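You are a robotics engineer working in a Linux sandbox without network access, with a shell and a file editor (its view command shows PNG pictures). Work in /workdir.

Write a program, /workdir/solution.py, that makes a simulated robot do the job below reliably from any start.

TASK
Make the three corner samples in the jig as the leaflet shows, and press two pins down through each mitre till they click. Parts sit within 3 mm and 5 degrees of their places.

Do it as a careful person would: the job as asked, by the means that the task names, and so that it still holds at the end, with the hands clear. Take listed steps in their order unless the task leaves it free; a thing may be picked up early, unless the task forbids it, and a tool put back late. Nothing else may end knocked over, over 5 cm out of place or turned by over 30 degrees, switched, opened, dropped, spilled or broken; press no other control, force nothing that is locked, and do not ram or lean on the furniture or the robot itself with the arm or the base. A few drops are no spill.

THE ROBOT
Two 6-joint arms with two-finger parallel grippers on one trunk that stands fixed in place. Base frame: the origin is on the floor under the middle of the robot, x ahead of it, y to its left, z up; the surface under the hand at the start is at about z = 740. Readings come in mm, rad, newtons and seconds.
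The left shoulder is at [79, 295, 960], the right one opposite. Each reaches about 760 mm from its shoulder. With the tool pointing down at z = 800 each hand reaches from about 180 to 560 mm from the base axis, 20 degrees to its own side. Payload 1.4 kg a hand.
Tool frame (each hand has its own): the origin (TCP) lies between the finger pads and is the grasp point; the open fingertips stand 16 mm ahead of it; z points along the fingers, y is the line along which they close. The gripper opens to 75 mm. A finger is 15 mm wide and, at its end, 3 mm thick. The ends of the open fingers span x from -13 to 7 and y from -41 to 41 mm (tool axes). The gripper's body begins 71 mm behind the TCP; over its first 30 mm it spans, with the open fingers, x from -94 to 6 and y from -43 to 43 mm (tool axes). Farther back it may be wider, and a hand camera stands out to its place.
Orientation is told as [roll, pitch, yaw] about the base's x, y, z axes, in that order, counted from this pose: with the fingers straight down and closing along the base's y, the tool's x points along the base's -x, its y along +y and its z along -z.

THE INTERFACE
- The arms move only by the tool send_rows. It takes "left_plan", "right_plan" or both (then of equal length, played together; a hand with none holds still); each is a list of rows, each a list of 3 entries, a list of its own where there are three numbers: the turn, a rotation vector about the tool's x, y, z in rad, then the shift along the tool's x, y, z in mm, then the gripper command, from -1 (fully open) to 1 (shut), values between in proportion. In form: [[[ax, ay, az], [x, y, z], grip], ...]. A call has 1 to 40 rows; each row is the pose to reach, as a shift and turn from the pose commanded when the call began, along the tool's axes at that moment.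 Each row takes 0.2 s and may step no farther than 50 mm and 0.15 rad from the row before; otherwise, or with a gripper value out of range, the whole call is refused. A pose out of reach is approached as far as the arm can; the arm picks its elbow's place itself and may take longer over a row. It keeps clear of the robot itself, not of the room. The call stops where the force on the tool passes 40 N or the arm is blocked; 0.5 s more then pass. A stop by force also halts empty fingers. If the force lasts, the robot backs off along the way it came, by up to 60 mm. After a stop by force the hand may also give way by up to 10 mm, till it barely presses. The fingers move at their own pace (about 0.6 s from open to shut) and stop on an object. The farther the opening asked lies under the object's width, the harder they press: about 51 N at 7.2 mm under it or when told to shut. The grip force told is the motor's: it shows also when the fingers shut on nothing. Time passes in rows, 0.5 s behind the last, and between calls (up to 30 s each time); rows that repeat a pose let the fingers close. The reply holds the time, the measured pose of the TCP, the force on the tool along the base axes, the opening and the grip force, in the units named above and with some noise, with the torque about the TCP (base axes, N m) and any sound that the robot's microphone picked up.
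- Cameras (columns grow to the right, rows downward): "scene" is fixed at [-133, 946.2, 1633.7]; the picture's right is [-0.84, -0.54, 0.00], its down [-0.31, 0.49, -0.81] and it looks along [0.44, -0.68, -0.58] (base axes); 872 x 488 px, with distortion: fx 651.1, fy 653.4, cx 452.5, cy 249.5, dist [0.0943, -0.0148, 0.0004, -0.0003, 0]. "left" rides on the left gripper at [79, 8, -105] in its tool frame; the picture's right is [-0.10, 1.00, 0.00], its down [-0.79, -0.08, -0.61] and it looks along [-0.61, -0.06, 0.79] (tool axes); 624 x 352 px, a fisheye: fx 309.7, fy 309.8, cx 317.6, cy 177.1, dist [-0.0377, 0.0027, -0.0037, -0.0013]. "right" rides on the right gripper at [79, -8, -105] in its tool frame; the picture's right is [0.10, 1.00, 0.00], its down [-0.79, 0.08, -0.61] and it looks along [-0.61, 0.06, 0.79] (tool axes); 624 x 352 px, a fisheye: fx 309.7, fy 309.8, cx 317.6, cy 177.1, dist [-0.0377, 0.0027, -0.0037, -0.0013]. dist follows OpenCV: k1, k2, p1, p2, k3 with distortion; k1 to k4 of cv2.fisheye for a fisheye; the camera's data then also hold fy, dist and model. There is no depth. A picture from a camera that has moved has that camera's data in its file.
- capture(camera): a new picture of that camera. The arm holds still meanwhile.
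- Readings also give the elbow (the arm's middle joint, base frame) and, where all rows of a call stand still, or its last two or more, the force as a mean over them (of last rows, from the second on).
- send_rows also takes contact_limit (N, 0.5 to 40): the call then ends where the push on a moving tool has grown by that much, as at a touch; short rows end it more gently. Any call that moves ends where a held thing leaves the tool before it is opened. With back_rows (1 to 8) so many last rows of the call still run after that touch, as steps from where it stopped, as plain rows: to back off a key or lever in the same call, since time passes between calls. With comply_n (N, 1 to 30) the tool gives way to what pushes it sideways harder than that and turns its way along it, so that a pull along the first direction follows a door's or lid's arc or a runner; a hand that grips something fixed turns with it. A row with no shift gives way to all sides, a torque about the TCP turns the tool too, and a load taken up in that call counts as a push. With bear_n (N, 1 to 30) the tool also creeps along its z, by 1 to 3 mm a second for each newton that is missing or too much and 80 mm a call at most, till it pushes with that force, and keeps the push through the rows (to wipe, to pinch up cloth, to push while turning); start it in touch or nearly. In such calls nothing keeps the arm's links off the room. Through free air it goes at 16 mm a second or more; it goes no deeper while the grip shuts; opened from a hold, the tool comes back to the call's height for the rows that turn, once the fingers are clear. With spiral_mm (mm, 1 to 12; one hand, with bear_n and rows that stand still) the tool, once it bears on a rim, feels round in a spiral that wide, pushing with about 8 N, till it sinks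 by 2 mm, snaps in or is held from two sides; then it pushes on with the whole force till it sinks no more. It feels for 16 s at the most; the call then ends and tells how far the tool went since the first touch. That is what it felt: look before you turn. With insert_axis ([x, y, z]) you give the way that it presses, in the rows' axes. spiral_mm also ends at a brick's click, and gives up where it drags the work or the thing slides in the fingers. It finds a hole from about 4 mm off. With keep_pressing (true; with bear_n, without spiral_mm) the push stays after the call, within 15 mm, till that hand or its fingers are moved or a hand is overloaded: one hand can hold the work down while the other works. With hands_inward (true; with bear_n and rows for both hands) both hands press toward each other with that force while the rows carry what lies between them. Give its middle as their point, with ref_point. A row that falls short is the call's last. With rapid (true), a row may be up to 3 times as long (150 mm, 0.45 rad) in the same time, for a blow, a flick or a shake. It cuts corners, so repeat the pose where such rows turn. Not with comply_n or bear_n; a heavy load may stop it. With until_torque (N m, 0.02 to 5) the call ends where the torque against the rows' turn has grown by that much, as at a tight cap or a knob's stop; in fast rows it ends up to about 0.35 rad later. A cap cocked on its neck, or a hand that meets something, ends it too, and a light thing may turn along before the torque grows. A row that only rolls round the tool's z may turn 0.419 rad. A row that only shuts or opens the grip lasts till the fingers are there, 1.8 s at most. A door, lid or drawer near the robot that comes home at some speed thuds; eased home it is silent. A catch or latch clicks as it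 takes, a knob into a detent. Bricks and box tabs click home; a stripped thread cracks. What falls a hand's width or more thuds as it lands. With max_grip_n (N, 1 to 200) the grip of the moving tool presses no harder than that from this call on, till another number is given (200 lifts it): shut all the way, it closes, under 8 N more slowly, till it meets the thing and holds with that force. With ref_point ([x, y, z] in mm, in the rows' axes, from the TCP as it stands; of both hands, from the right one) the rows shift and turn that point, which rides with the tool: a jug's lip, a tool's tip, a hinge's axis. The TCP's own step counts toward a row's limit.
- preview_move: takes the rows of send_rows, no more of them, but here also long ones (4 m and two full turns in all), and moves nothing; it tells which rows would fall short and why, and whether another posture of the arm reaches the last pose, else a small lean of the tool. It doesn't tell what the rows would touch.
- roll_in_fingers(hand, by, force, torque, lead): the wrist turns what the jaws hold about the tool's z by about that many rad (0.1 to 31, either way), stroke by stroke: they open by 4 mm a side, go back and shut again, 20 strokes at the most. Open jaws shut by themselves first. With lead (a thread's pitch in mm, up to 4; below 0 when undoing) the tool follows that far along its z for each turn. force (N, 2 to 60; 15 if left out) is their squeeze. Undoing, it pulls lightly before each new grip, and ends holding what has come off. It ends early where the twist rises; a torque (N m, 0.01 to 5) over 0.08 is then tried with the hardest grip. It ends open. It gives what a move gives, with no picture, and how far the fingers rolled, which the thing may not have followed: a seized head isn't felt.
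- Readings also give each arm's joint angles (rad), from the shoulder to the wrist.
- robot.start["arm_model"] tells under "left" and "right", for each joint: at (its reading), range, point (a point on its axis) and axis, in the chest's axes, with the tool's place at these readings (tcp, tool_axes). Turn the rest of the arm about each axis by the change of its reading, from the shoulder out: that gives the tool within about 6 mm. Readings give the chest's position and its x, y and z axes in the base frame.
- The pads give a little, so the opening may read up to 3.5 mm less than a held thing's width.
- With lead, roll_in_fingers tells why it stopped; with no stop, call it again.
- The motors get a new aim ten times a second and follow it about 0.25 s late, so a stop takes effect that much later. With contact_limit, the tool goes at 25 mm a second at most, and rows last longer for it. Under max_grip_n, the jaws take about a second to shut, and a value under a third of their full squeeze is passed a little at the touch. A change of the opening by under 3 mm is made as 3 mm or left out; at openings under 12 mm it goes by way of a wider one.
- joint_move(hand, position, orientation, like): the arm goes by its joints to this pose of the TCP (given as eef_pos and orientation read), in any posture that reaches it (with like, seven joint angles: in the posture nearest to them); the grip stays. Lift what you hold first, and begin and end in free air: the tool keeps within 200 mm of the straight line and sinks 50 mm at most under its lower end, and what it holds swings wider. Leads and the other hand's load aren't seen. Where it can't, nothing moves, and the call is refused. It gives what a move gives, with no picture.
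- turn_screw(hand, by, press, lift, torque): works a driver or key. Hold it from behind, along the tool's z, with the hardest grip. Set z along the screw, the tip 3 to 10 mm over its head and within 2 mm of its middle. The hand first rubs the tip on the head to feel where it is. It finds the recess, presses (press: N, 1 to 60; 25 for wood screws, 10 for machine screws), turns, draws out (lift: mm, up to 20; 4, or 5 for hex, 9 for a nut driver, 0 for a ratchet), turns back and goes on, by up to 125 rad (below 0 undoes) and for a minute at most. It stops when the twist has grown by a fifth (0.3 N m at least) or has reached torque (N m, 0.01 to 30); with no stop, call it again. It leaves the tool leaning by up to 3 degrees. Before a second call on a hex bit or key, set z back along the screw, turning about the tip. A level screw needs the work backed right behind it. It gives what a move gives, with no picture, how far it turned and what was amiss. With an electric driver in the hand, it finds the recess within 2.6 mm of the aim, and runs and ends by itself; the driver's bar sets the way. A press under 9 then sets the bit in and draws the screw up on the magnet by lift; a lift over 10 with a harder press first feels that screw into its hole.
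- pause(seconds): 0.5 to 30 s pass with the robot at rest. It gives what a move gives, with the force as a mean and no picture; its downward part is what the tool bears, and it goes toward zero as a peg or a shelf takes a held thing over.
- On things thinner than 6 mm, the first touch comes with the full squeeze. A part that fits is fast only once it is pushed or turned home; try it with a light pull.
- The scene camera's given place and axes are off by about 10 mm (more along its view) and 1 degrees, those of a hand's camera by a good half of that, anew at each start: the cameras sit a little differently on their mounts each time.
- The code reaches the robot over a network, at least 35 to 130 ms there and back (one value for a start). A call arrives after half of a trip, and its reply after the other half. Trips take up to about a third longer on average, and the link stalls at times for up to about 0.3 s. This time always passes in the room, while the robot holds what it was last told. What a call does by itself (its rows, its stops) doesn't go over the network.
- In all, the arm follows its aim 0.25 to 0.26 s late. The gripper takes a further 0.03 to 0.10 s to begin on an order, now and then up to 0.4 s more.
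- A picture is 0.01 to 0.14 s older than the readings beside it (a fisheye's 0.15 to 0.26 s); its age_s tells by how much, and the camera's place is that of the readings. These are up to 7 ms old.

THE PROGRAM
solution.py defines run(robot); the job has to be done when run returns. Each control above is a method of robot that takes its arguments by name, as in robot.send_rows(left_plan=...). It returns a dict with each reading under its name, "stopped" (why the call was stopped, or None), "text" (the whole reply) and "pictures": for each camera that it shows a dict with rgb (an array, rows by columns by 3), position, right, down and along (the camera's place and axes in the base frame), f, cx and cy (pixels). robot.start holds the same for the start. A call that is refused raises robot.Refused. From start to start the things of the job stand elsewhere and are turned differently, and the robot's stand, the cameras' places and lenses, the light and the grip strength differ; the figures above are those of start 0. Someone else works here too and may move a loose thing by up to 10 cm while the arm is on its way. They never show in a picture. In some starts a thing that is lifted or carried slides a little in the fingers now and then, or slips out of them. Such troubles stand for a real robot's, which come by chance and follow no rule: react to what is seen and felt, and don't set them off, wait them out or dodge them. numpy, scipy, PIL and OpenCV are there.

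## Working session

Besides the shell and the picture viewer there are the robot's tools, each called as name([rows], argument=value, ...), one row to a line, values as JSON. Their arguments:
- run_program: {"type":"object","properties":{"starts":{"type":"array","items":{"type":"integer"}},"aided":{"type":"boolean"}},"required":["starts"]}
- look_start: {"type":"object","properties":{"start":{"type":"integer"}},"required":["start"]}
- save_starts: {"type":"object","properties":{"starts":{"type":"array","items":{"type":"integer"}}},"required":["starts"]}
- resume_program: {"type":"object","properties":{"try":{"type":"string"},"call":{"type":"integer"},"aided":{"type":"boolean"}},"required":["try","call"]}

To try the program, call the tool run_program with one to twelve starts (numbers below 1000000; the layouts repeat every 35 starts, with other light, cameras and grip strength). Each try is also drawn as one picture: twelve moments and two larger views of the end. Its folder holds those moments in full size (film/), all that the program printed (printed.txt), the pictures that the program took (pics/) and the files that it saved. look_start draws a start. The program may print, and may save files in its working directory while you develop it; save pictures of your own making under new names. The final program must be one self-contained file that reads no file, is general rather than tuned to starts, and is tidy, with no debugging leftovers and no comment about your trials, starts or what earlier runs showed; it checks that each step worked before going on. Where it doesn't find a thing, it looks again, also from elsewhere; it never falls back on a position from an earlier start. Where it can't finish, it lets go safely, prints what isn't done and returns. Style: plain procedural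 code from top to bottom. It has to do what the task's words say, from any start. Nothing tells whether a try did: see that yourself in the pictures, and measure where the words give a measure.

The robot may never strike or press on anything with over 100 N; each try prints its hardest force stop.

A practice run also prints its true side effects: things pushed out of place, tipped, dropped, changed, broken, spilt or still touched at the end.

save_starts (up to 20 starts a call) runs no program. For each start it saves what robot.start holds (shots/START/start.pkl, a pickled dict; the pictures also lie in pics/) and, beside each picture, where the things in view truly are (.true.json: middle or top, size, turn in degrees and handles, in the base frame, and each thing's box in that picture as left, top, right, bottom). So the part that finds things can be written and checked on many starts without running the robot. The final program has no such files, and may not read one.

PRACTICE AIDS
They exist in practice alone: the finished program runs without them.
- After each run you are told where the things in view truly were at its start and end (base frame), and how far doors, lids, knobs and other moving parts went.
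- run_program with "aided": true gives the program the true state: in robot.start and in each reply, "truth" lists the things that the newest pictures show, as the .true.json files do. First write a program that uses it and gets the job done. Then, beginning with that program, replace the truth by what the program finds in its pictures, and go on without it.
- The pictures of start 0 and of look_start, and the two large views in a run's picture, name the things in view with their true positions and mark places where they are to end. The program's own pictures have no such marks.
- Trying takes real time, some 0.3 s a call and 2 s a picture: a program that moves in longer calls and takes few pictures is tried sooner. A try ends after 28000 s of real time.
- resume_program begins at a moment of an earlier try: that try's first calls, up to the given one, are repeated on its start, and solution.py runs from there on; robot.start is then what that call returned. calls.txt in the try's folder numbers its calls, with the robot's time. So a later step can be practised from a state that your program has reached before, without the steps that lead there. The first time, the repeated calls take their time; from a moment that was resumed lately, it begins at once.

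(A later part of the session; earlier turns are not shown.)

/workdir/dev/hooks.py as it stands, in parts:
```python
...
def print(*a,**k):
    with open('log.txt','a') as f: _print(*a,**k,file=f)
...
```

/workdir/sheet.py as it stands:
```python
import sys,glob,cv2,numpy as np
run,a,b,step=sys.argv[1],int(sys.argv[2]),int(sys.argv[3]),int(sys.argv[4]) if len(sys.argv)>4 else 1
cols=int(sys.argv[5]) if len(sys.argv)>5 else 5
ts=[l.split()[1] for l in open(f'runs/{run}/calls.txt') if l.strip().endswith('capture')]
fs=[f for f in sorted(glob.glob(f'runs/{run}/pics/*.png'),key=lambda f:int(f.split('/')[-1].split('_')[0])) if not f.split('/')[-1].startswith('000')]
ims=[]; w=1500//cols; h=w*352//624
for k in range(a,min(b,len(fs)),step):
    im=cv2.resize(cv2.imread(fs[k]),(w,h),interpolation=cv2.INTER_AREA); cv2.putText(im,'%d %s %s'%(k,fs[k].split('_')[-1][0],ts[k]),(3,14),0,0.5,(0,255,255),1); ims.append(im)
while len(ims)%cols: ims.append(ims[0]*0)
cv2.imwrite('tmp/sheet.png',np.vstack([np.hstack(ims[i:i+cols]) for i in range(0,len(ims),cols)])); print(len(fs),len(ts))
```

View /workdir/tmp/sheet.png

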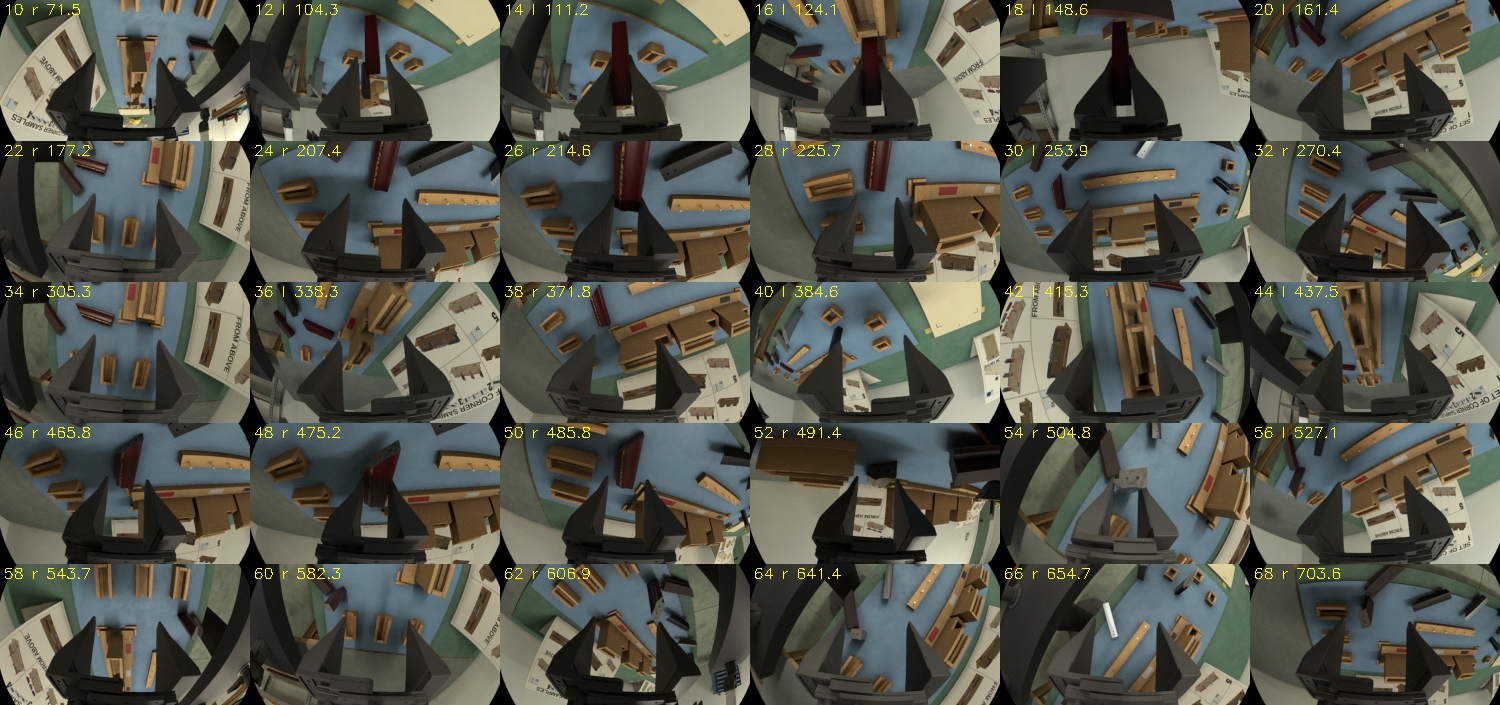

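```bash
cd /workdir && python sheet.py 058_start3050 69 129 2 6; cp tmp/sheet.png tmp/sheet_a.png; python sheet.py 058_start3050 14 22 1 4; cp tmp/sheet.png tmp/sheet_b.png; python - <<'EOF'
t=[l.split() for l in open('/workdir/runs/058_start3059/calls.txt')]
caps=[(k,float(l[1])) for k,l in enumerate(t) if l[3]=='capture']
print(len(caps),' '.join('%d:%.0f'%(i,c[1]) for i,c in enumerate(caps) if i%12==0))
EOF
```

```text
525 525
525 525
447 0:10 12:103 24:231 36:321 48:389 60:517 72:637 84:760 96:849 108:961 120:1078 132:1152 144:1191 156:1229 168:1298 180:1348 192:1368 204:1430 216:1451 228:1489 240:1549 252:1571 264:1647 276:1688 288:1717 300:1774 312:1802 324:1844 336:1877 348:1913 360:1953 372:1986 384:2025 396:2065 408:2104 420:2218 432:2306 444:2409
```

View /workdir/tmp/sheet_a.png

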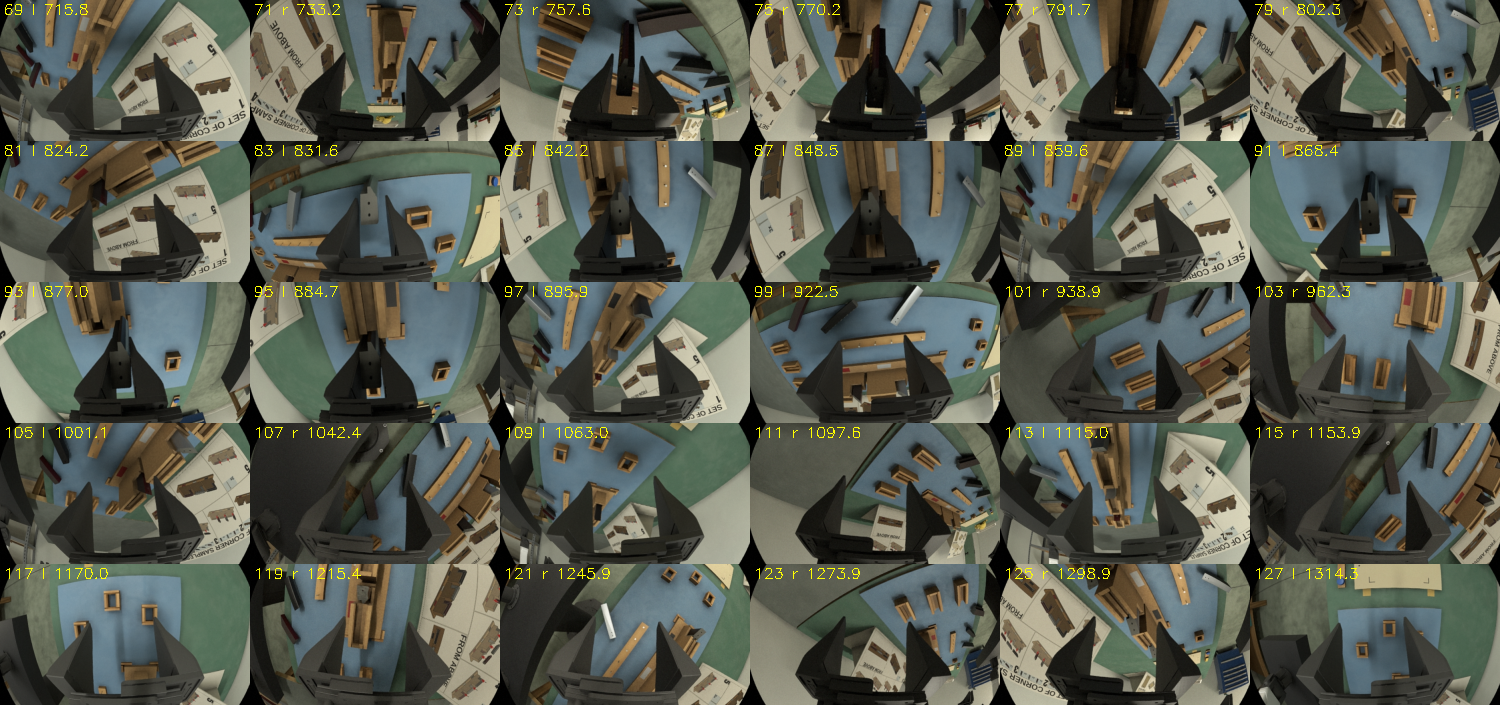

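View /workdir/tmp/sheet_b.png

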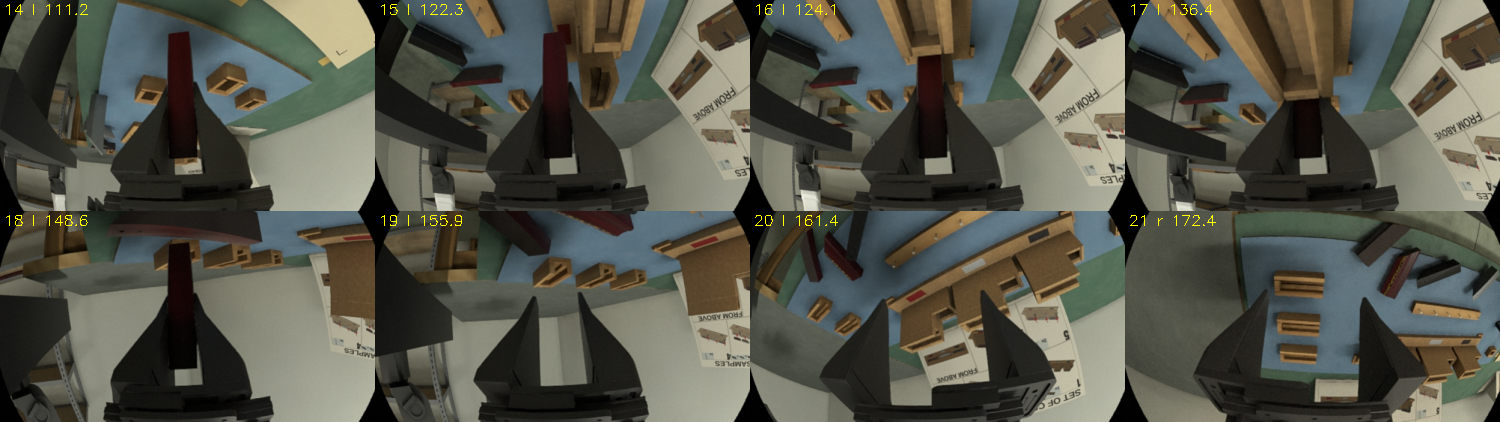

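```bash
cd /workdir; ls; cat src/g_legs.py
```

```text
L
build.py
cz.py
dev
ed1.py
ed2.py
ed3.py
ed4.py
ed5.py
ed6.py
exp
k0.py
k1.py
k2.py
k3.py
lg
lst.py
mont.py
mp.py
ov.py
oz.py
pics
pl.py
pl2.py
pv
pz.py
runs
sheet.py
sheet2.py
shots
solution.py
src
src_bak24
src_bak25
src_bak31
src_bak33
src_bak34
src_bak37
src_bak39
src_bak40
src_bak41
src_bak42
src_bak43
src_bak44
src_bak45
src_bak50
src_bak53
src_bak54
src_bak55
src_bak56
src_bak57
src_bak58
start0
t1.py
t10.py
t100.py
t101.py
t102.py
t103.py
t104.py
t105.py
t106.py
t107.py
t108.py
t109.py
t11.py
t110.py
t111.py
t112.py
t12.py
t120.py
t121.py
t122.py
t123.py
t124.py
t125.py
t126.py
t127.py
t128.py
t129.py
t13.py
t130.py
t131.py
t132.py
t150.py
t151.py
t152.py
t153.py
t154.py
t155.py
t156.py
t157.py
t158.py
t160.py
t161.py
t162.py
t163.py
t164.py
t165.py
t166.py
t2.py
t20.py
t21.py
t22.py
t23.py
t24.py
t25.py
t26.py
t27.py
t28.py
t29.py
t3.py
t30.py
t31.py
t32.py
t4.py
t40.py
t41.py
t42.py
t5.py
t50.py
t51.py
t52.py
t53.py
t54.py
t55.py
t56.py
t57.py
t58.py
t59.py
t6.py
t60.py
t61.py
t62.py
t63.py
t64.py
t65.py
t66.py
t67.py
t68.py
t69.py
t7.py
t70.py
t71.py
t72.py
t73.py
t74.py
t75.py
t76.py
t77.py
t78.py
t79.py
t8.py
t80.py
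t81.py
t82.py
t83.py
t84.py
t85.py
t86.py
t87.py
t88.py
t89.py
t9.py
t90.py
t91.py
t92.py
t93.py
t94.py
t95.py
t96.py
t97.py
t98.py
t99.py
tg.py
tidy_054.py
tidy_056.py
tidy_057.py
tidy_058.py
tidy_pre53.py
tmp
tr.py
up.py
v
zz.py


# ---------------------------------------------------------------- handling the legs

def fit_leg(leg, T, pictures, spread, reaches):
    """Refines a leg's pose T in located pictures; spread is its doubt along and about the board's axes."""
    others = [item for item in world_items() if item[0] is not leg['body']]
    backdrops = [seen_from(picture['pose'], others) + picture['own'] for picture in pictures]
    axes = np.kron(np.eye(2), T[:3, :3])

    def views(X):
        return [(picture, seen_from(picture['pose'], [(leg['body'], X)]) + backdrop, (0,))
                for picture, backdrop in zip(pictures, backdrops)]

    return refine(T, views, axes.T @ firmness(*spread) @ axes, reaches)


def fit_grasp(hand, picture, grasp):
    """Refines the held leg's pose in the tool's frame."""
    arm = S[hand]
    backdrop = seen_from(picture['pose'], world_items()) + seen_from(arm['mount'], hand_items(EYE, arm['gap']))
    axes = np.kron(np.eye(2), grasp[:3, :3])

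    def views(X):
        return [(picture, seen_from(arm['mount'], [(arm['holds']['body'], X)]) + backdrop, (0,))]

    return refine(grasp, views, axes.T @ firmness(2, 0.4, 2, 0.01, 0.04, 0.01) @ axes, (10, 5, 3))


def fit_slid_grasp(hand, picture, slides):
    """The best fit of a held leg that may have slid by any of these steps: across and along the fingers, and in turn."""
    grasps = [shift((x, 0, z)) @ turned_about(PAD, (0, turn, 0)) @ S[hand]['grasp'] for x, z, turn in slides]
    return max((fit_grasp(hand, picture, grasp) for grasp in grasps), key=lambda fit: fit['score'])


def still_held(hand, strained=False):
    """Tells whether the leg is still in the fingers, and measures how it sits there: it may have slid."""
    arm = S[hand]
    if arm['gap'] < 10:
        note('  LOST', arm['gap'], extra())
        arm['holds']['last seen'], arm['holds'] = tool_now(hand)[:3, 3], None
        return False
    picture = look(hand, strained)
    fit = fit_grasp(hand, picture, arm['grasp'])
    if fit['score'] < 0.85 * arm['grasp score'] or norm(offset(fit['pose'], arm['grasp']) / np.repeat([2.5, 0.05], 3)) > 1:
        slid = fit_slid_grasp(hand, picture, grid([-8, 0, 8], [-4, 5], [-0.2, 0, 0.2]))
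        note('  slid?', '%.2f' % fit['score'], '%.2f' % slid['score'])
        fit = slid if slid['score'] > fit['score'] + 0.06 else fit
    if fit['score'] < 0.25:
        swung = fit_slid_grasp(hand, picture, grid([-14, -7, 0, 7, 14], [-3, 4, 11], [-0.9, -0.7, -0.5, -0.3, 0, 0.3, 0.5, 0.7, 0.9]))
        note('  swung?', '%.2f' % swung['score'])
        fit = swung if swung['score'] > 0.4 else fit
    note('  grasp', DEV['n'], '%.2f %d' % (fit['score'], fit['due']), mm(offset(fit['pose'], arm['grasp'])))
    if fit['score'] > 0.2:
        arm['grasp'], arm['grasp score'] = fit['pose'], fit['score']
    return True


def between_pads(grasp, aside):
    """A leg's pose in the tool's frame, once the pads have squared it and centred what lies so far aside of its middle."""
    k = np.abs(grasp[1, :3]).argmax()
    grasp = turned_about(PAD, np.cross(grasp[:3, k] * np.sign(grasp[1, k]), (0, 1, 0))) @ grasp
    return shift((0, -grasp[1, 3] - aside * grasp[1, k], 0)) @ grasp


def back_off(hand):
    T = tool_now(hand)
    return slide_to(hand, T @ BACK_OFF) or slide_to(hand, T @ shift((0, 0, -25)))


def pick(leg, move, fresh):
    """Grips a leg and lifts it. If it isn't there, its pose is forgotten; a fresh pose outweighs a poor close view."""
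    hand, arm = move['hand'], S[move['hand']]
    arm['opening'], leg['last seen'] = move['width'] + move['from']['spread'], leg['pose'][:3, 3]
    T = tools_at(move['from'], move['grasp'])
    move_to(hand, T @ BACK_OFF)
    for _ in range(2):
        fit = fit_leg(leg, leg['pose'], [look(hand)], (3, 3, 0.3, 0.01, 0.01, 0.08), (12, 6, 3))
        note('  leg', DEV['n'], '%.2f %d' % (fit['score'], fit['due']), mm(offset(fit['pose'], leg['pose'])))
        if fit['score'] > 0.27:
            leg['pose'] = fit['pose']
        elif fit['score'] < 0.17 and not fresh:
            slide_to(hand, T @ BACK_OFF)
            leg['pose'] = None
            return False
        T = tools_at(dict(move['from'], pose=leg['pose']), move['grasp'])
        slide_to(hand, T @ shift((0, 0, -14)))
    slide_to(hand, T)
    settle(hand, T, PAD, (1.5, 1.2, 0.03), 6)
    grasp, leg['pose'] = inv(tool_now(hand)) @ leg['pose'], None
    set_gap(hand, 0.0)
    note('  gap', arm['gap'], mm(offset(tool_now(hand), T)))
    beside_lip = move['width'] > 20 and abs(arm['gap'] - 22.8) < 2
    if abs(arm['gap'] - move['width'] + 1) > 3.5 and not beside_lip:
        S['failed'].append(T)
        set_gap(hand, move['width'] + move['from']['spread'])
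        back_off(hand)
        return False
    arm.update({'holds': leg, 'grasp': between_pads(grasp, 3 * beside_lip), 'grasp score': 0.4, 'width': move['width']})
    slide_to(hand, shift(move['from']['way'][0]) @ T)
    return still_held(hand)


def carry_to(hand, T):
    return slide_to(hand, T @ inv(S[hand]['grasp']))


def held_pose(hand):
    return tool_now(hand) @ S[hand]['grasp']


def leading(hand, point, force):
    """How far the joints' aims have to lead for a point of the tool to push with that force."""
    return board_jacobian(hand, point)[:3].T @ force / STIFFNESS * 1.13e-3


def shake(hand, point, miss, force):
    """Presses a point of the tool down lightly and urges it to all sides with a force, most of all against its miss."""
    arm = S[hand]
    sink = np.linalg.solve(board_jacobian(hand, point), [0, 0, -1, 0, 0, 0]) * [0, 1, 1, 0, 0, 0]
    middle = arm['q'] + leading(hand, point, np.r_[np.clip(-0.35 * miss[:2], -1.2, 1.2), -1.5])
    middle += friction_lead(hand, np.sign(sink) * (np.abs(sink) > 0.0007))
    circle = [middle + leading(hand, point, [-force * np.cos(a), force * np.sin(a), 0]) for a in np.arange(9) * np.pi / 4]
    send(hand, [middle] + circle + [middle])


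def hover(hand, T, point, within):
    """Brings the held leg to T, with most care for one point of it."""
    carry_to(hand, T)
    settle(hand, T @ inv(S[hand]['grasp']), apply(S[hand]['grasp'], point), (within, 1.5, 0.015), 8)


def enter_pocket(hand, place, aside):
    """Leads the held upright's foot into its pocket. Tells whether it will slide home when it is let go."""
    home, foot = seat(S[hand]['holds']), (0, 0, -50)
    hover(hand, shift((aside - 0.5, 0.5, 49)) @ home, foot, 0.8)
    carry_to(hand, shift((aside - 0.5, 0, 36)) @ home)
    for force in (1.5, 1.5, 2.5, 2.5, 0):
        miss = apply(held_pose(hand), foot) - apply(home, foot)
        note('  foot', miss, S[hand]['force'], legtruth(hand))
        if miss[2] < 39.3:
            carry_to(hand, place['pose'])
            break
        if force:
            shake(hand, apply(S[hand]['grasp'], foot), miss - (aside, 0, 0), force)
    grasp = S[hand]['grasp']
    if S[hand]['gap'] > 10 and still_held(hand, True) and norm(offset(S[hand]['grasp'], grasp) / np.repeat([5, 0.09], 3)) > 1:
        return False
    return miss[2] < 39.3 or miss[2] < 43.2 and norm(miss[:2]) < 4


def enter_channel(hand, place, aside):
    """Lowers the held lying leg into its channel, or onto the near edge of it. Tells whether it got there."""
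    foot, goal = (0, 0, -9), shift((aside / 2, 0, 0)) @ place['pose']
    lift = goal[2, 3] - seat(S[hand]['holds'])[2, 3]
    hover(hand, shift((0, 1, max(14 - lift, 4.5))) @ goal, foot, 0.6)
    note('  above', mm(offset(held_pose(hand), goal)))
    carry_to(hand, shift((0, 0.5, -1.5)) @ goal)
    for force in (1.5, 1.5, 0):
        miss = apply(held_pose(hand), foot) - apply(goal, foot)
        note('  down', 'tilt %.0f lift %.1f' % (np.degrees(place['tilt']), lift), miss, S[hand]['force'], legtruth(hand))
        if miss[2] < 2 and miss[0] < 2:
            return True
        if force:
            shake(hand, apply(S[hand]['grasp'], foot), miss, force)
    return miss[2] + lift < 11 and abs(miss[0]) < 4


def tip_in(hand):
    """Barely frees a lying leg that leans in its channel, and strokes its top upright with the nearer finger's tip."""
    arm = S[hand]
    set_gap(hand, arm['width'] + 3.7)
    note('  free', arm['gap'], legtruth(hand))
    T, elbow = tool_now(hand), min(arm['q'][2], 0.9)
    tip = np.array([0.3 - 6.2 * np.sign(T[2, 0]), -np.sign(T[0, 1]) * arm['gap'] / 2, 16])
    for x, z in ((-9.3, 112.5), (-8.5, 120)):
        goal = apply(S['jig'], (JIG_X + x, apply(T, tip)[1], z))
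        tools = [pose(rot_y(-more) @ T[:3, :3], goal) @ shift(-tip) for more in np.arange(0, 0.2, 0.015)]
        tool = next((tool for tool in tools if joints_toward(hand, tool)[2] > elbow), tools[-1])
        follow(hand, between(hand, arm['q'], joints_toward(hand, tool), 2.5))
        note('  tip', apply(T, tip) - (JIG_X, 0, 0), apply(tool_now(hand), tip) - (JIG_X, 0, 0), legtruth(hand))


def seat_guesses(leg):
    """Poses in which a leg may be left in its seat or stuck above it."""
    if leg['kind'] == 'upright':
        stuck = [seat(leg) @ turned_about((0, 0, -50), (0, tilt, 0)) for tilt in (-0.17, 0.17)]
        return [shift(lift * UP) @ seat(leg) for lift in range(0, 43, 7)] + [shift(38 * UP) @ T for T in stuck]
    return [seat(leg) @ pose(rot_y(-tilt), (x, 0, lift))
            for tilt, x, lift in ((0, 0, 0), (0.24, -1.5, 6), (0.42, -2, 5.3), (0.66, -1, 4), (-0.25, 0.4, 1.7), (0, 0, 6))]


def check_seat(leg, pictures):
    """Looks, from more sides while that is unclear, whether the leg is all the way down in its seat, or stuck above it."""
    guesses, leg['pose'] = seat_guesses(leg), seat(leg)
    for _ in range(3):
        look_for(apply(leg['pose'], LEG_SPOTS[::20] @ LIKE_UPRIGHT[leg['kind']][:3, :3]) * (1, 1, 0) + SAMPLE_TOP * UP, 170, pictures)
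        fits = [fit_leg(leg, guess, pictures, (0.3, 0.5, 0.6, 0.008, 0.015, 0.008), (5, 3)) for guess in guesses]
        home = [norm(offset(fit['pose'], guesses[0]) / [2.5, 2.5, 2.2, 0.05, 0.09, 0.05]) < 1 for fit in fits]
        yes, no = [max([fit['score'] for fit, there in zip(fits, home) if there == side], default=0) for side in (True, False)]
        note('  sits', DEV['n'], np.array([fit['score'] for fit in fits]), np.array(home) * 1, mm(offset(fits[0]['pose'], guesses[0])), legtruth(None, leg))
        if max(yes, no) > 0.3 and not -0.15 < yes - no < 0.07:
            break
    leg['seated'] = yes > max(no - 0.03, 0.22)
    leg['pose'] = guesses[0] if leg['seated'] else max(fits, key=lambda fit: fit['score'])['pose'] if no > 0.27 else None


def put(hand, wanted):
    """Sets the held leg down at a place or, where that cannot be done, at a resting place."""
    arm, leg, place = S[hand], S[hand]['holds'], wanted
    for attempt, aside in enumerate((0, 0, -2.5, 2.5, 0, 0)):
        place = destination(hand, place if attempt < 4 else None)
        if place is None:
            break
        for k, step in enumerate(place['way'][::-1]):
            (slide_to if k else move_to)(hand, shift(step) @ place['pose'] @ inv(arm['grasp']))
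            if not still_held(hand):
                return
        if destination(hand, place) is not place:
            continue
        if 'seat' in place:
            reached = (enter_pocket if leg['kind'] == 'upright' else enter_channel)(hand, place, aside)
        else:
            hover(hand, shift(12 * UP) @ place['pose'], (0, 0, -45 * (leg['kind'] == 'upright')), 3)
            carry_to(hand, shift(-1.5 * UP) @ place['pose'])
            reached = held_pose(hand)[2, 3] < place['pose'][2, 3] + 5
        if reached:
            break
        S['failed'].append(tool_now(hand))
        ease(hand)
        carry_to(hand, shift(12 * UP) @ held_pose(hand))
    ease(hand)
    leg['pose'] = held_pose(hand)
    leg['last seen'], arm['holds'] = leg['pose'][:3, 3], None
    if place and 'tilt' in place and leg['pose'][2, 3] > seat(leg)[2, 3] + 2.5:
        note('  lean', legtruth(hand, leg))
        tip_in(hand)
    set_gap(hand, arm['width'] + (place['spread'] if place else 14))
    note('  open', legtruth(hand, leg))
    back_off(hand)
    if place and 'seat' in place:
        check_seat(leg, [look(hand)])
    else:
        fit = fit_leg(leg, at_rest(leg['pose'], 6), [look(hand)], (3, 3, 0.5, 0.03, 0.03, 0.05), (12, 6, 3))
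        note('  rests', DEV['n'], '%.2f %d' % (fit['score'], fit['due']), mm(offset(fit['pose'], leg['pose'])))
        leg['pose'] = at_rest(fit['pose']) if fit['score'] > 0.24 and 'seat' not in wanted else None


def seat_leg(leg):
    """Brings a leg to its seat, by as many moves as that takes."""
    for _ in range(8):
        fresh = leg['pose'] is None
        if fresh and leg['last seen'] is not None and norm((leg['last seen'] - seat(leg)[:3, 3])[:2]) < 45:
            check_seat(leg, [])
        if leg['pose'] is None:
            find_again(leg)
        move = None if leg['pose'] is None or leg['seated'] else plan_move(leg)
        note(leg['kind'], leg['colour'], 't %.0f' % S['reply']['clock'], move and describe(leg, move))
        if move is None:
            return
        park(OTHER[move['hand']])
        if pick(leg, move, fresh):
            put(move['hand'], move['to'])
        if leg['seated']:
            return


def board_has_moved(change):
    """Takes in the board's new pose, told in its old frame. What lies on the table has stayed behind."""
    S['board'], S['leaflet'] = S['board'] @ change, inv(change) @ S['leaflet']
    for hand in HANDS:
        S[hand]['stand'] = S[hand]['stand'] @ change
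    for leg in S['legs']:
        if leg['pose'] is not None and not on_board(leg['pose'][:3, 3]):
            leg['pose'] = inv(change) @ leg['pose']


def draw_board(length):
    """Takes the loose board by its pin strip and draws it so much nearer."""
    world, place = obstacles(), {'way': [(-40, 0, 0)], 'spread': 14}
    tools = [tool_pose((-59.7, y, 8.5), yaw, pitch) @ shift(-PAD)
             for y, yaw, pitch in grid([0, -40, 40], [np.pi / 2, -np.pi / 2], [-0.3, 0, 0.3, 0.5])]
    choices = [(true_cost(world, dict(place, way=[]), hand, T, 29) + posture_cost(joints_toward(hand, T)) + abs(T[1, 3]) / 40, hand, k)
               for hand in HANDS for k, T in enumerate(tools)]
    cost, hand, k = min(choices)
    note('draw', cost, hand, tools[k][:3, 3], tools[k][:3, 2])
    if cost == np.inf:
        return
    arm, T = S[hand], tools[k]
    park(OTHER[hand])
    arm['opening'] = 43.0
    move_to(hand, T @ BACK_OFF)
    look(hand)
    slide_to(hand, T)
    settle(hand, T, PAD, (1.5, 1.2, 0.03), 6)
    set_gap(hand, 0.0)
    T, force, come = tool_now(hand), 4.0, 0.0
    while come < length and force < 30 and abs(arm['gap'] - 23.5) < 4:
        aim = joints_toward(hand, shift((-come - 3, 0, 0)) @ T) + leading(hand, PAD, (-force, 0, 0))
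        if not send(hand, between(hand, arm['aim'], aim + friction_lead(hand, 0), 0.8)):
            break
        before, come = come, (apply(T, PAD) - apply(tool_now(hand), PAD))[0]
        note('  pull', force, come, mm(offset(tool_now(hand), T)), arm['force'])
        force += (1.5 if come < 7 else 0.7) * (come - before < 2) - 1.0 * (come - before > 5)
    send(hand, between(hand, arm['aim'], arm['q'] + friction_lead(hand, 0), 3))
    board_has_moved(shift((apply(tool_now(hand), PAD) - apply(T, PAD)) * (1, 1, 0)))
    set_gap(hand, 43.0)
    back_off(hand)
    rest(hand)
    for _ in range(2):
        expected = tool_now(hand)
        seen = look(hand, True)['tool']
        change = turned_about(seen[:3, 3], offset(expected, seen)[5] * UP)
        change = shift((expected - seen)[:3, 3] * (1, 1, 0)) @ change
        note('  moved', mm(untwist(change)), S['board'][:3, 3])
        board_has_moved(change)
```

```bash
cd /workdir; python sheet.py 058_start3059 400 446 2 6; cat runs/058_start3059/printed.txt; tail -60 runs/058_start3059/calls.txt | cut -c1-200
```

```text
447 447
Not done: the black sample's inner pin is not home.
1595 2295.4 s joint_move
1596 2295.6 s capture
1597 2299.6 s send_rows
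1598 2300.4 s joint_move
1599 2300.6 s capture
1600 2304.8 s send_rows
1601 2305.6 s joint_move
1602 2305.7 s capture
1603 2311.1 s send_rows
1604 2311.9 s joint_move
1605 2312.1 s capture
1606 2313.7 s send_rows
1607 2314.5 s joint_move
1608 2314.7 s capture
1609 2322.0 s send_rows
1610 2322.9 s joint_move
1611 2323.0 s capture
1612 2326.3 s send_rows
1613 2327.2 s joint_move
1614 2327.3 s capture
1615 2333.9 s send_rows
1616 2334.8 s joint_move
1617 2334.9 s capture
1618 2339.6 s send_rows
1619 2340.4 s joint_move
1620 2340.6 s capture
1621 2348.6 s send_rows
1622 2349.4 s joint_move
1623 2355.9 s send_rows
1624 2356.8 s joint_move
1625 2356.9 s capture
1626 2361.4 s send_rows
1627 2362.2 s joint_move
1628 2362.3 s capture
1629 2374.4 s send_rows
1630 2375.3 s joint_move
1631 2380.6 s send_rows
1632 2381.4 s joint_move
1633 2381.6 s capture
1634 2388.7 s send_rows
1635 2389.5 s joint_move
1636 2389.6 s capture
1637 2395.6 s send_rows
1638 2396.4 s joint_move
1639 2396.6 s capture
1640 2400.4 s send_rows
1641 2401.3 s joint_move
1642 2407.8 s send_rows
1643 2408.6 s joint_move
1644 2408.7 s capture
1645 2420.5 s send_rows
1646 2421.4 s joint_move
1647 2426.5 s send_rows
1648 2427.3 s joint_move
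1649 2427.5 s capture
1650 2429.6 s send_rows
1651 2430.5 s joint_move
1652 2430.6 s capture
1653 2444.3 s send_rows
1654 2445.2 s joint_move
```

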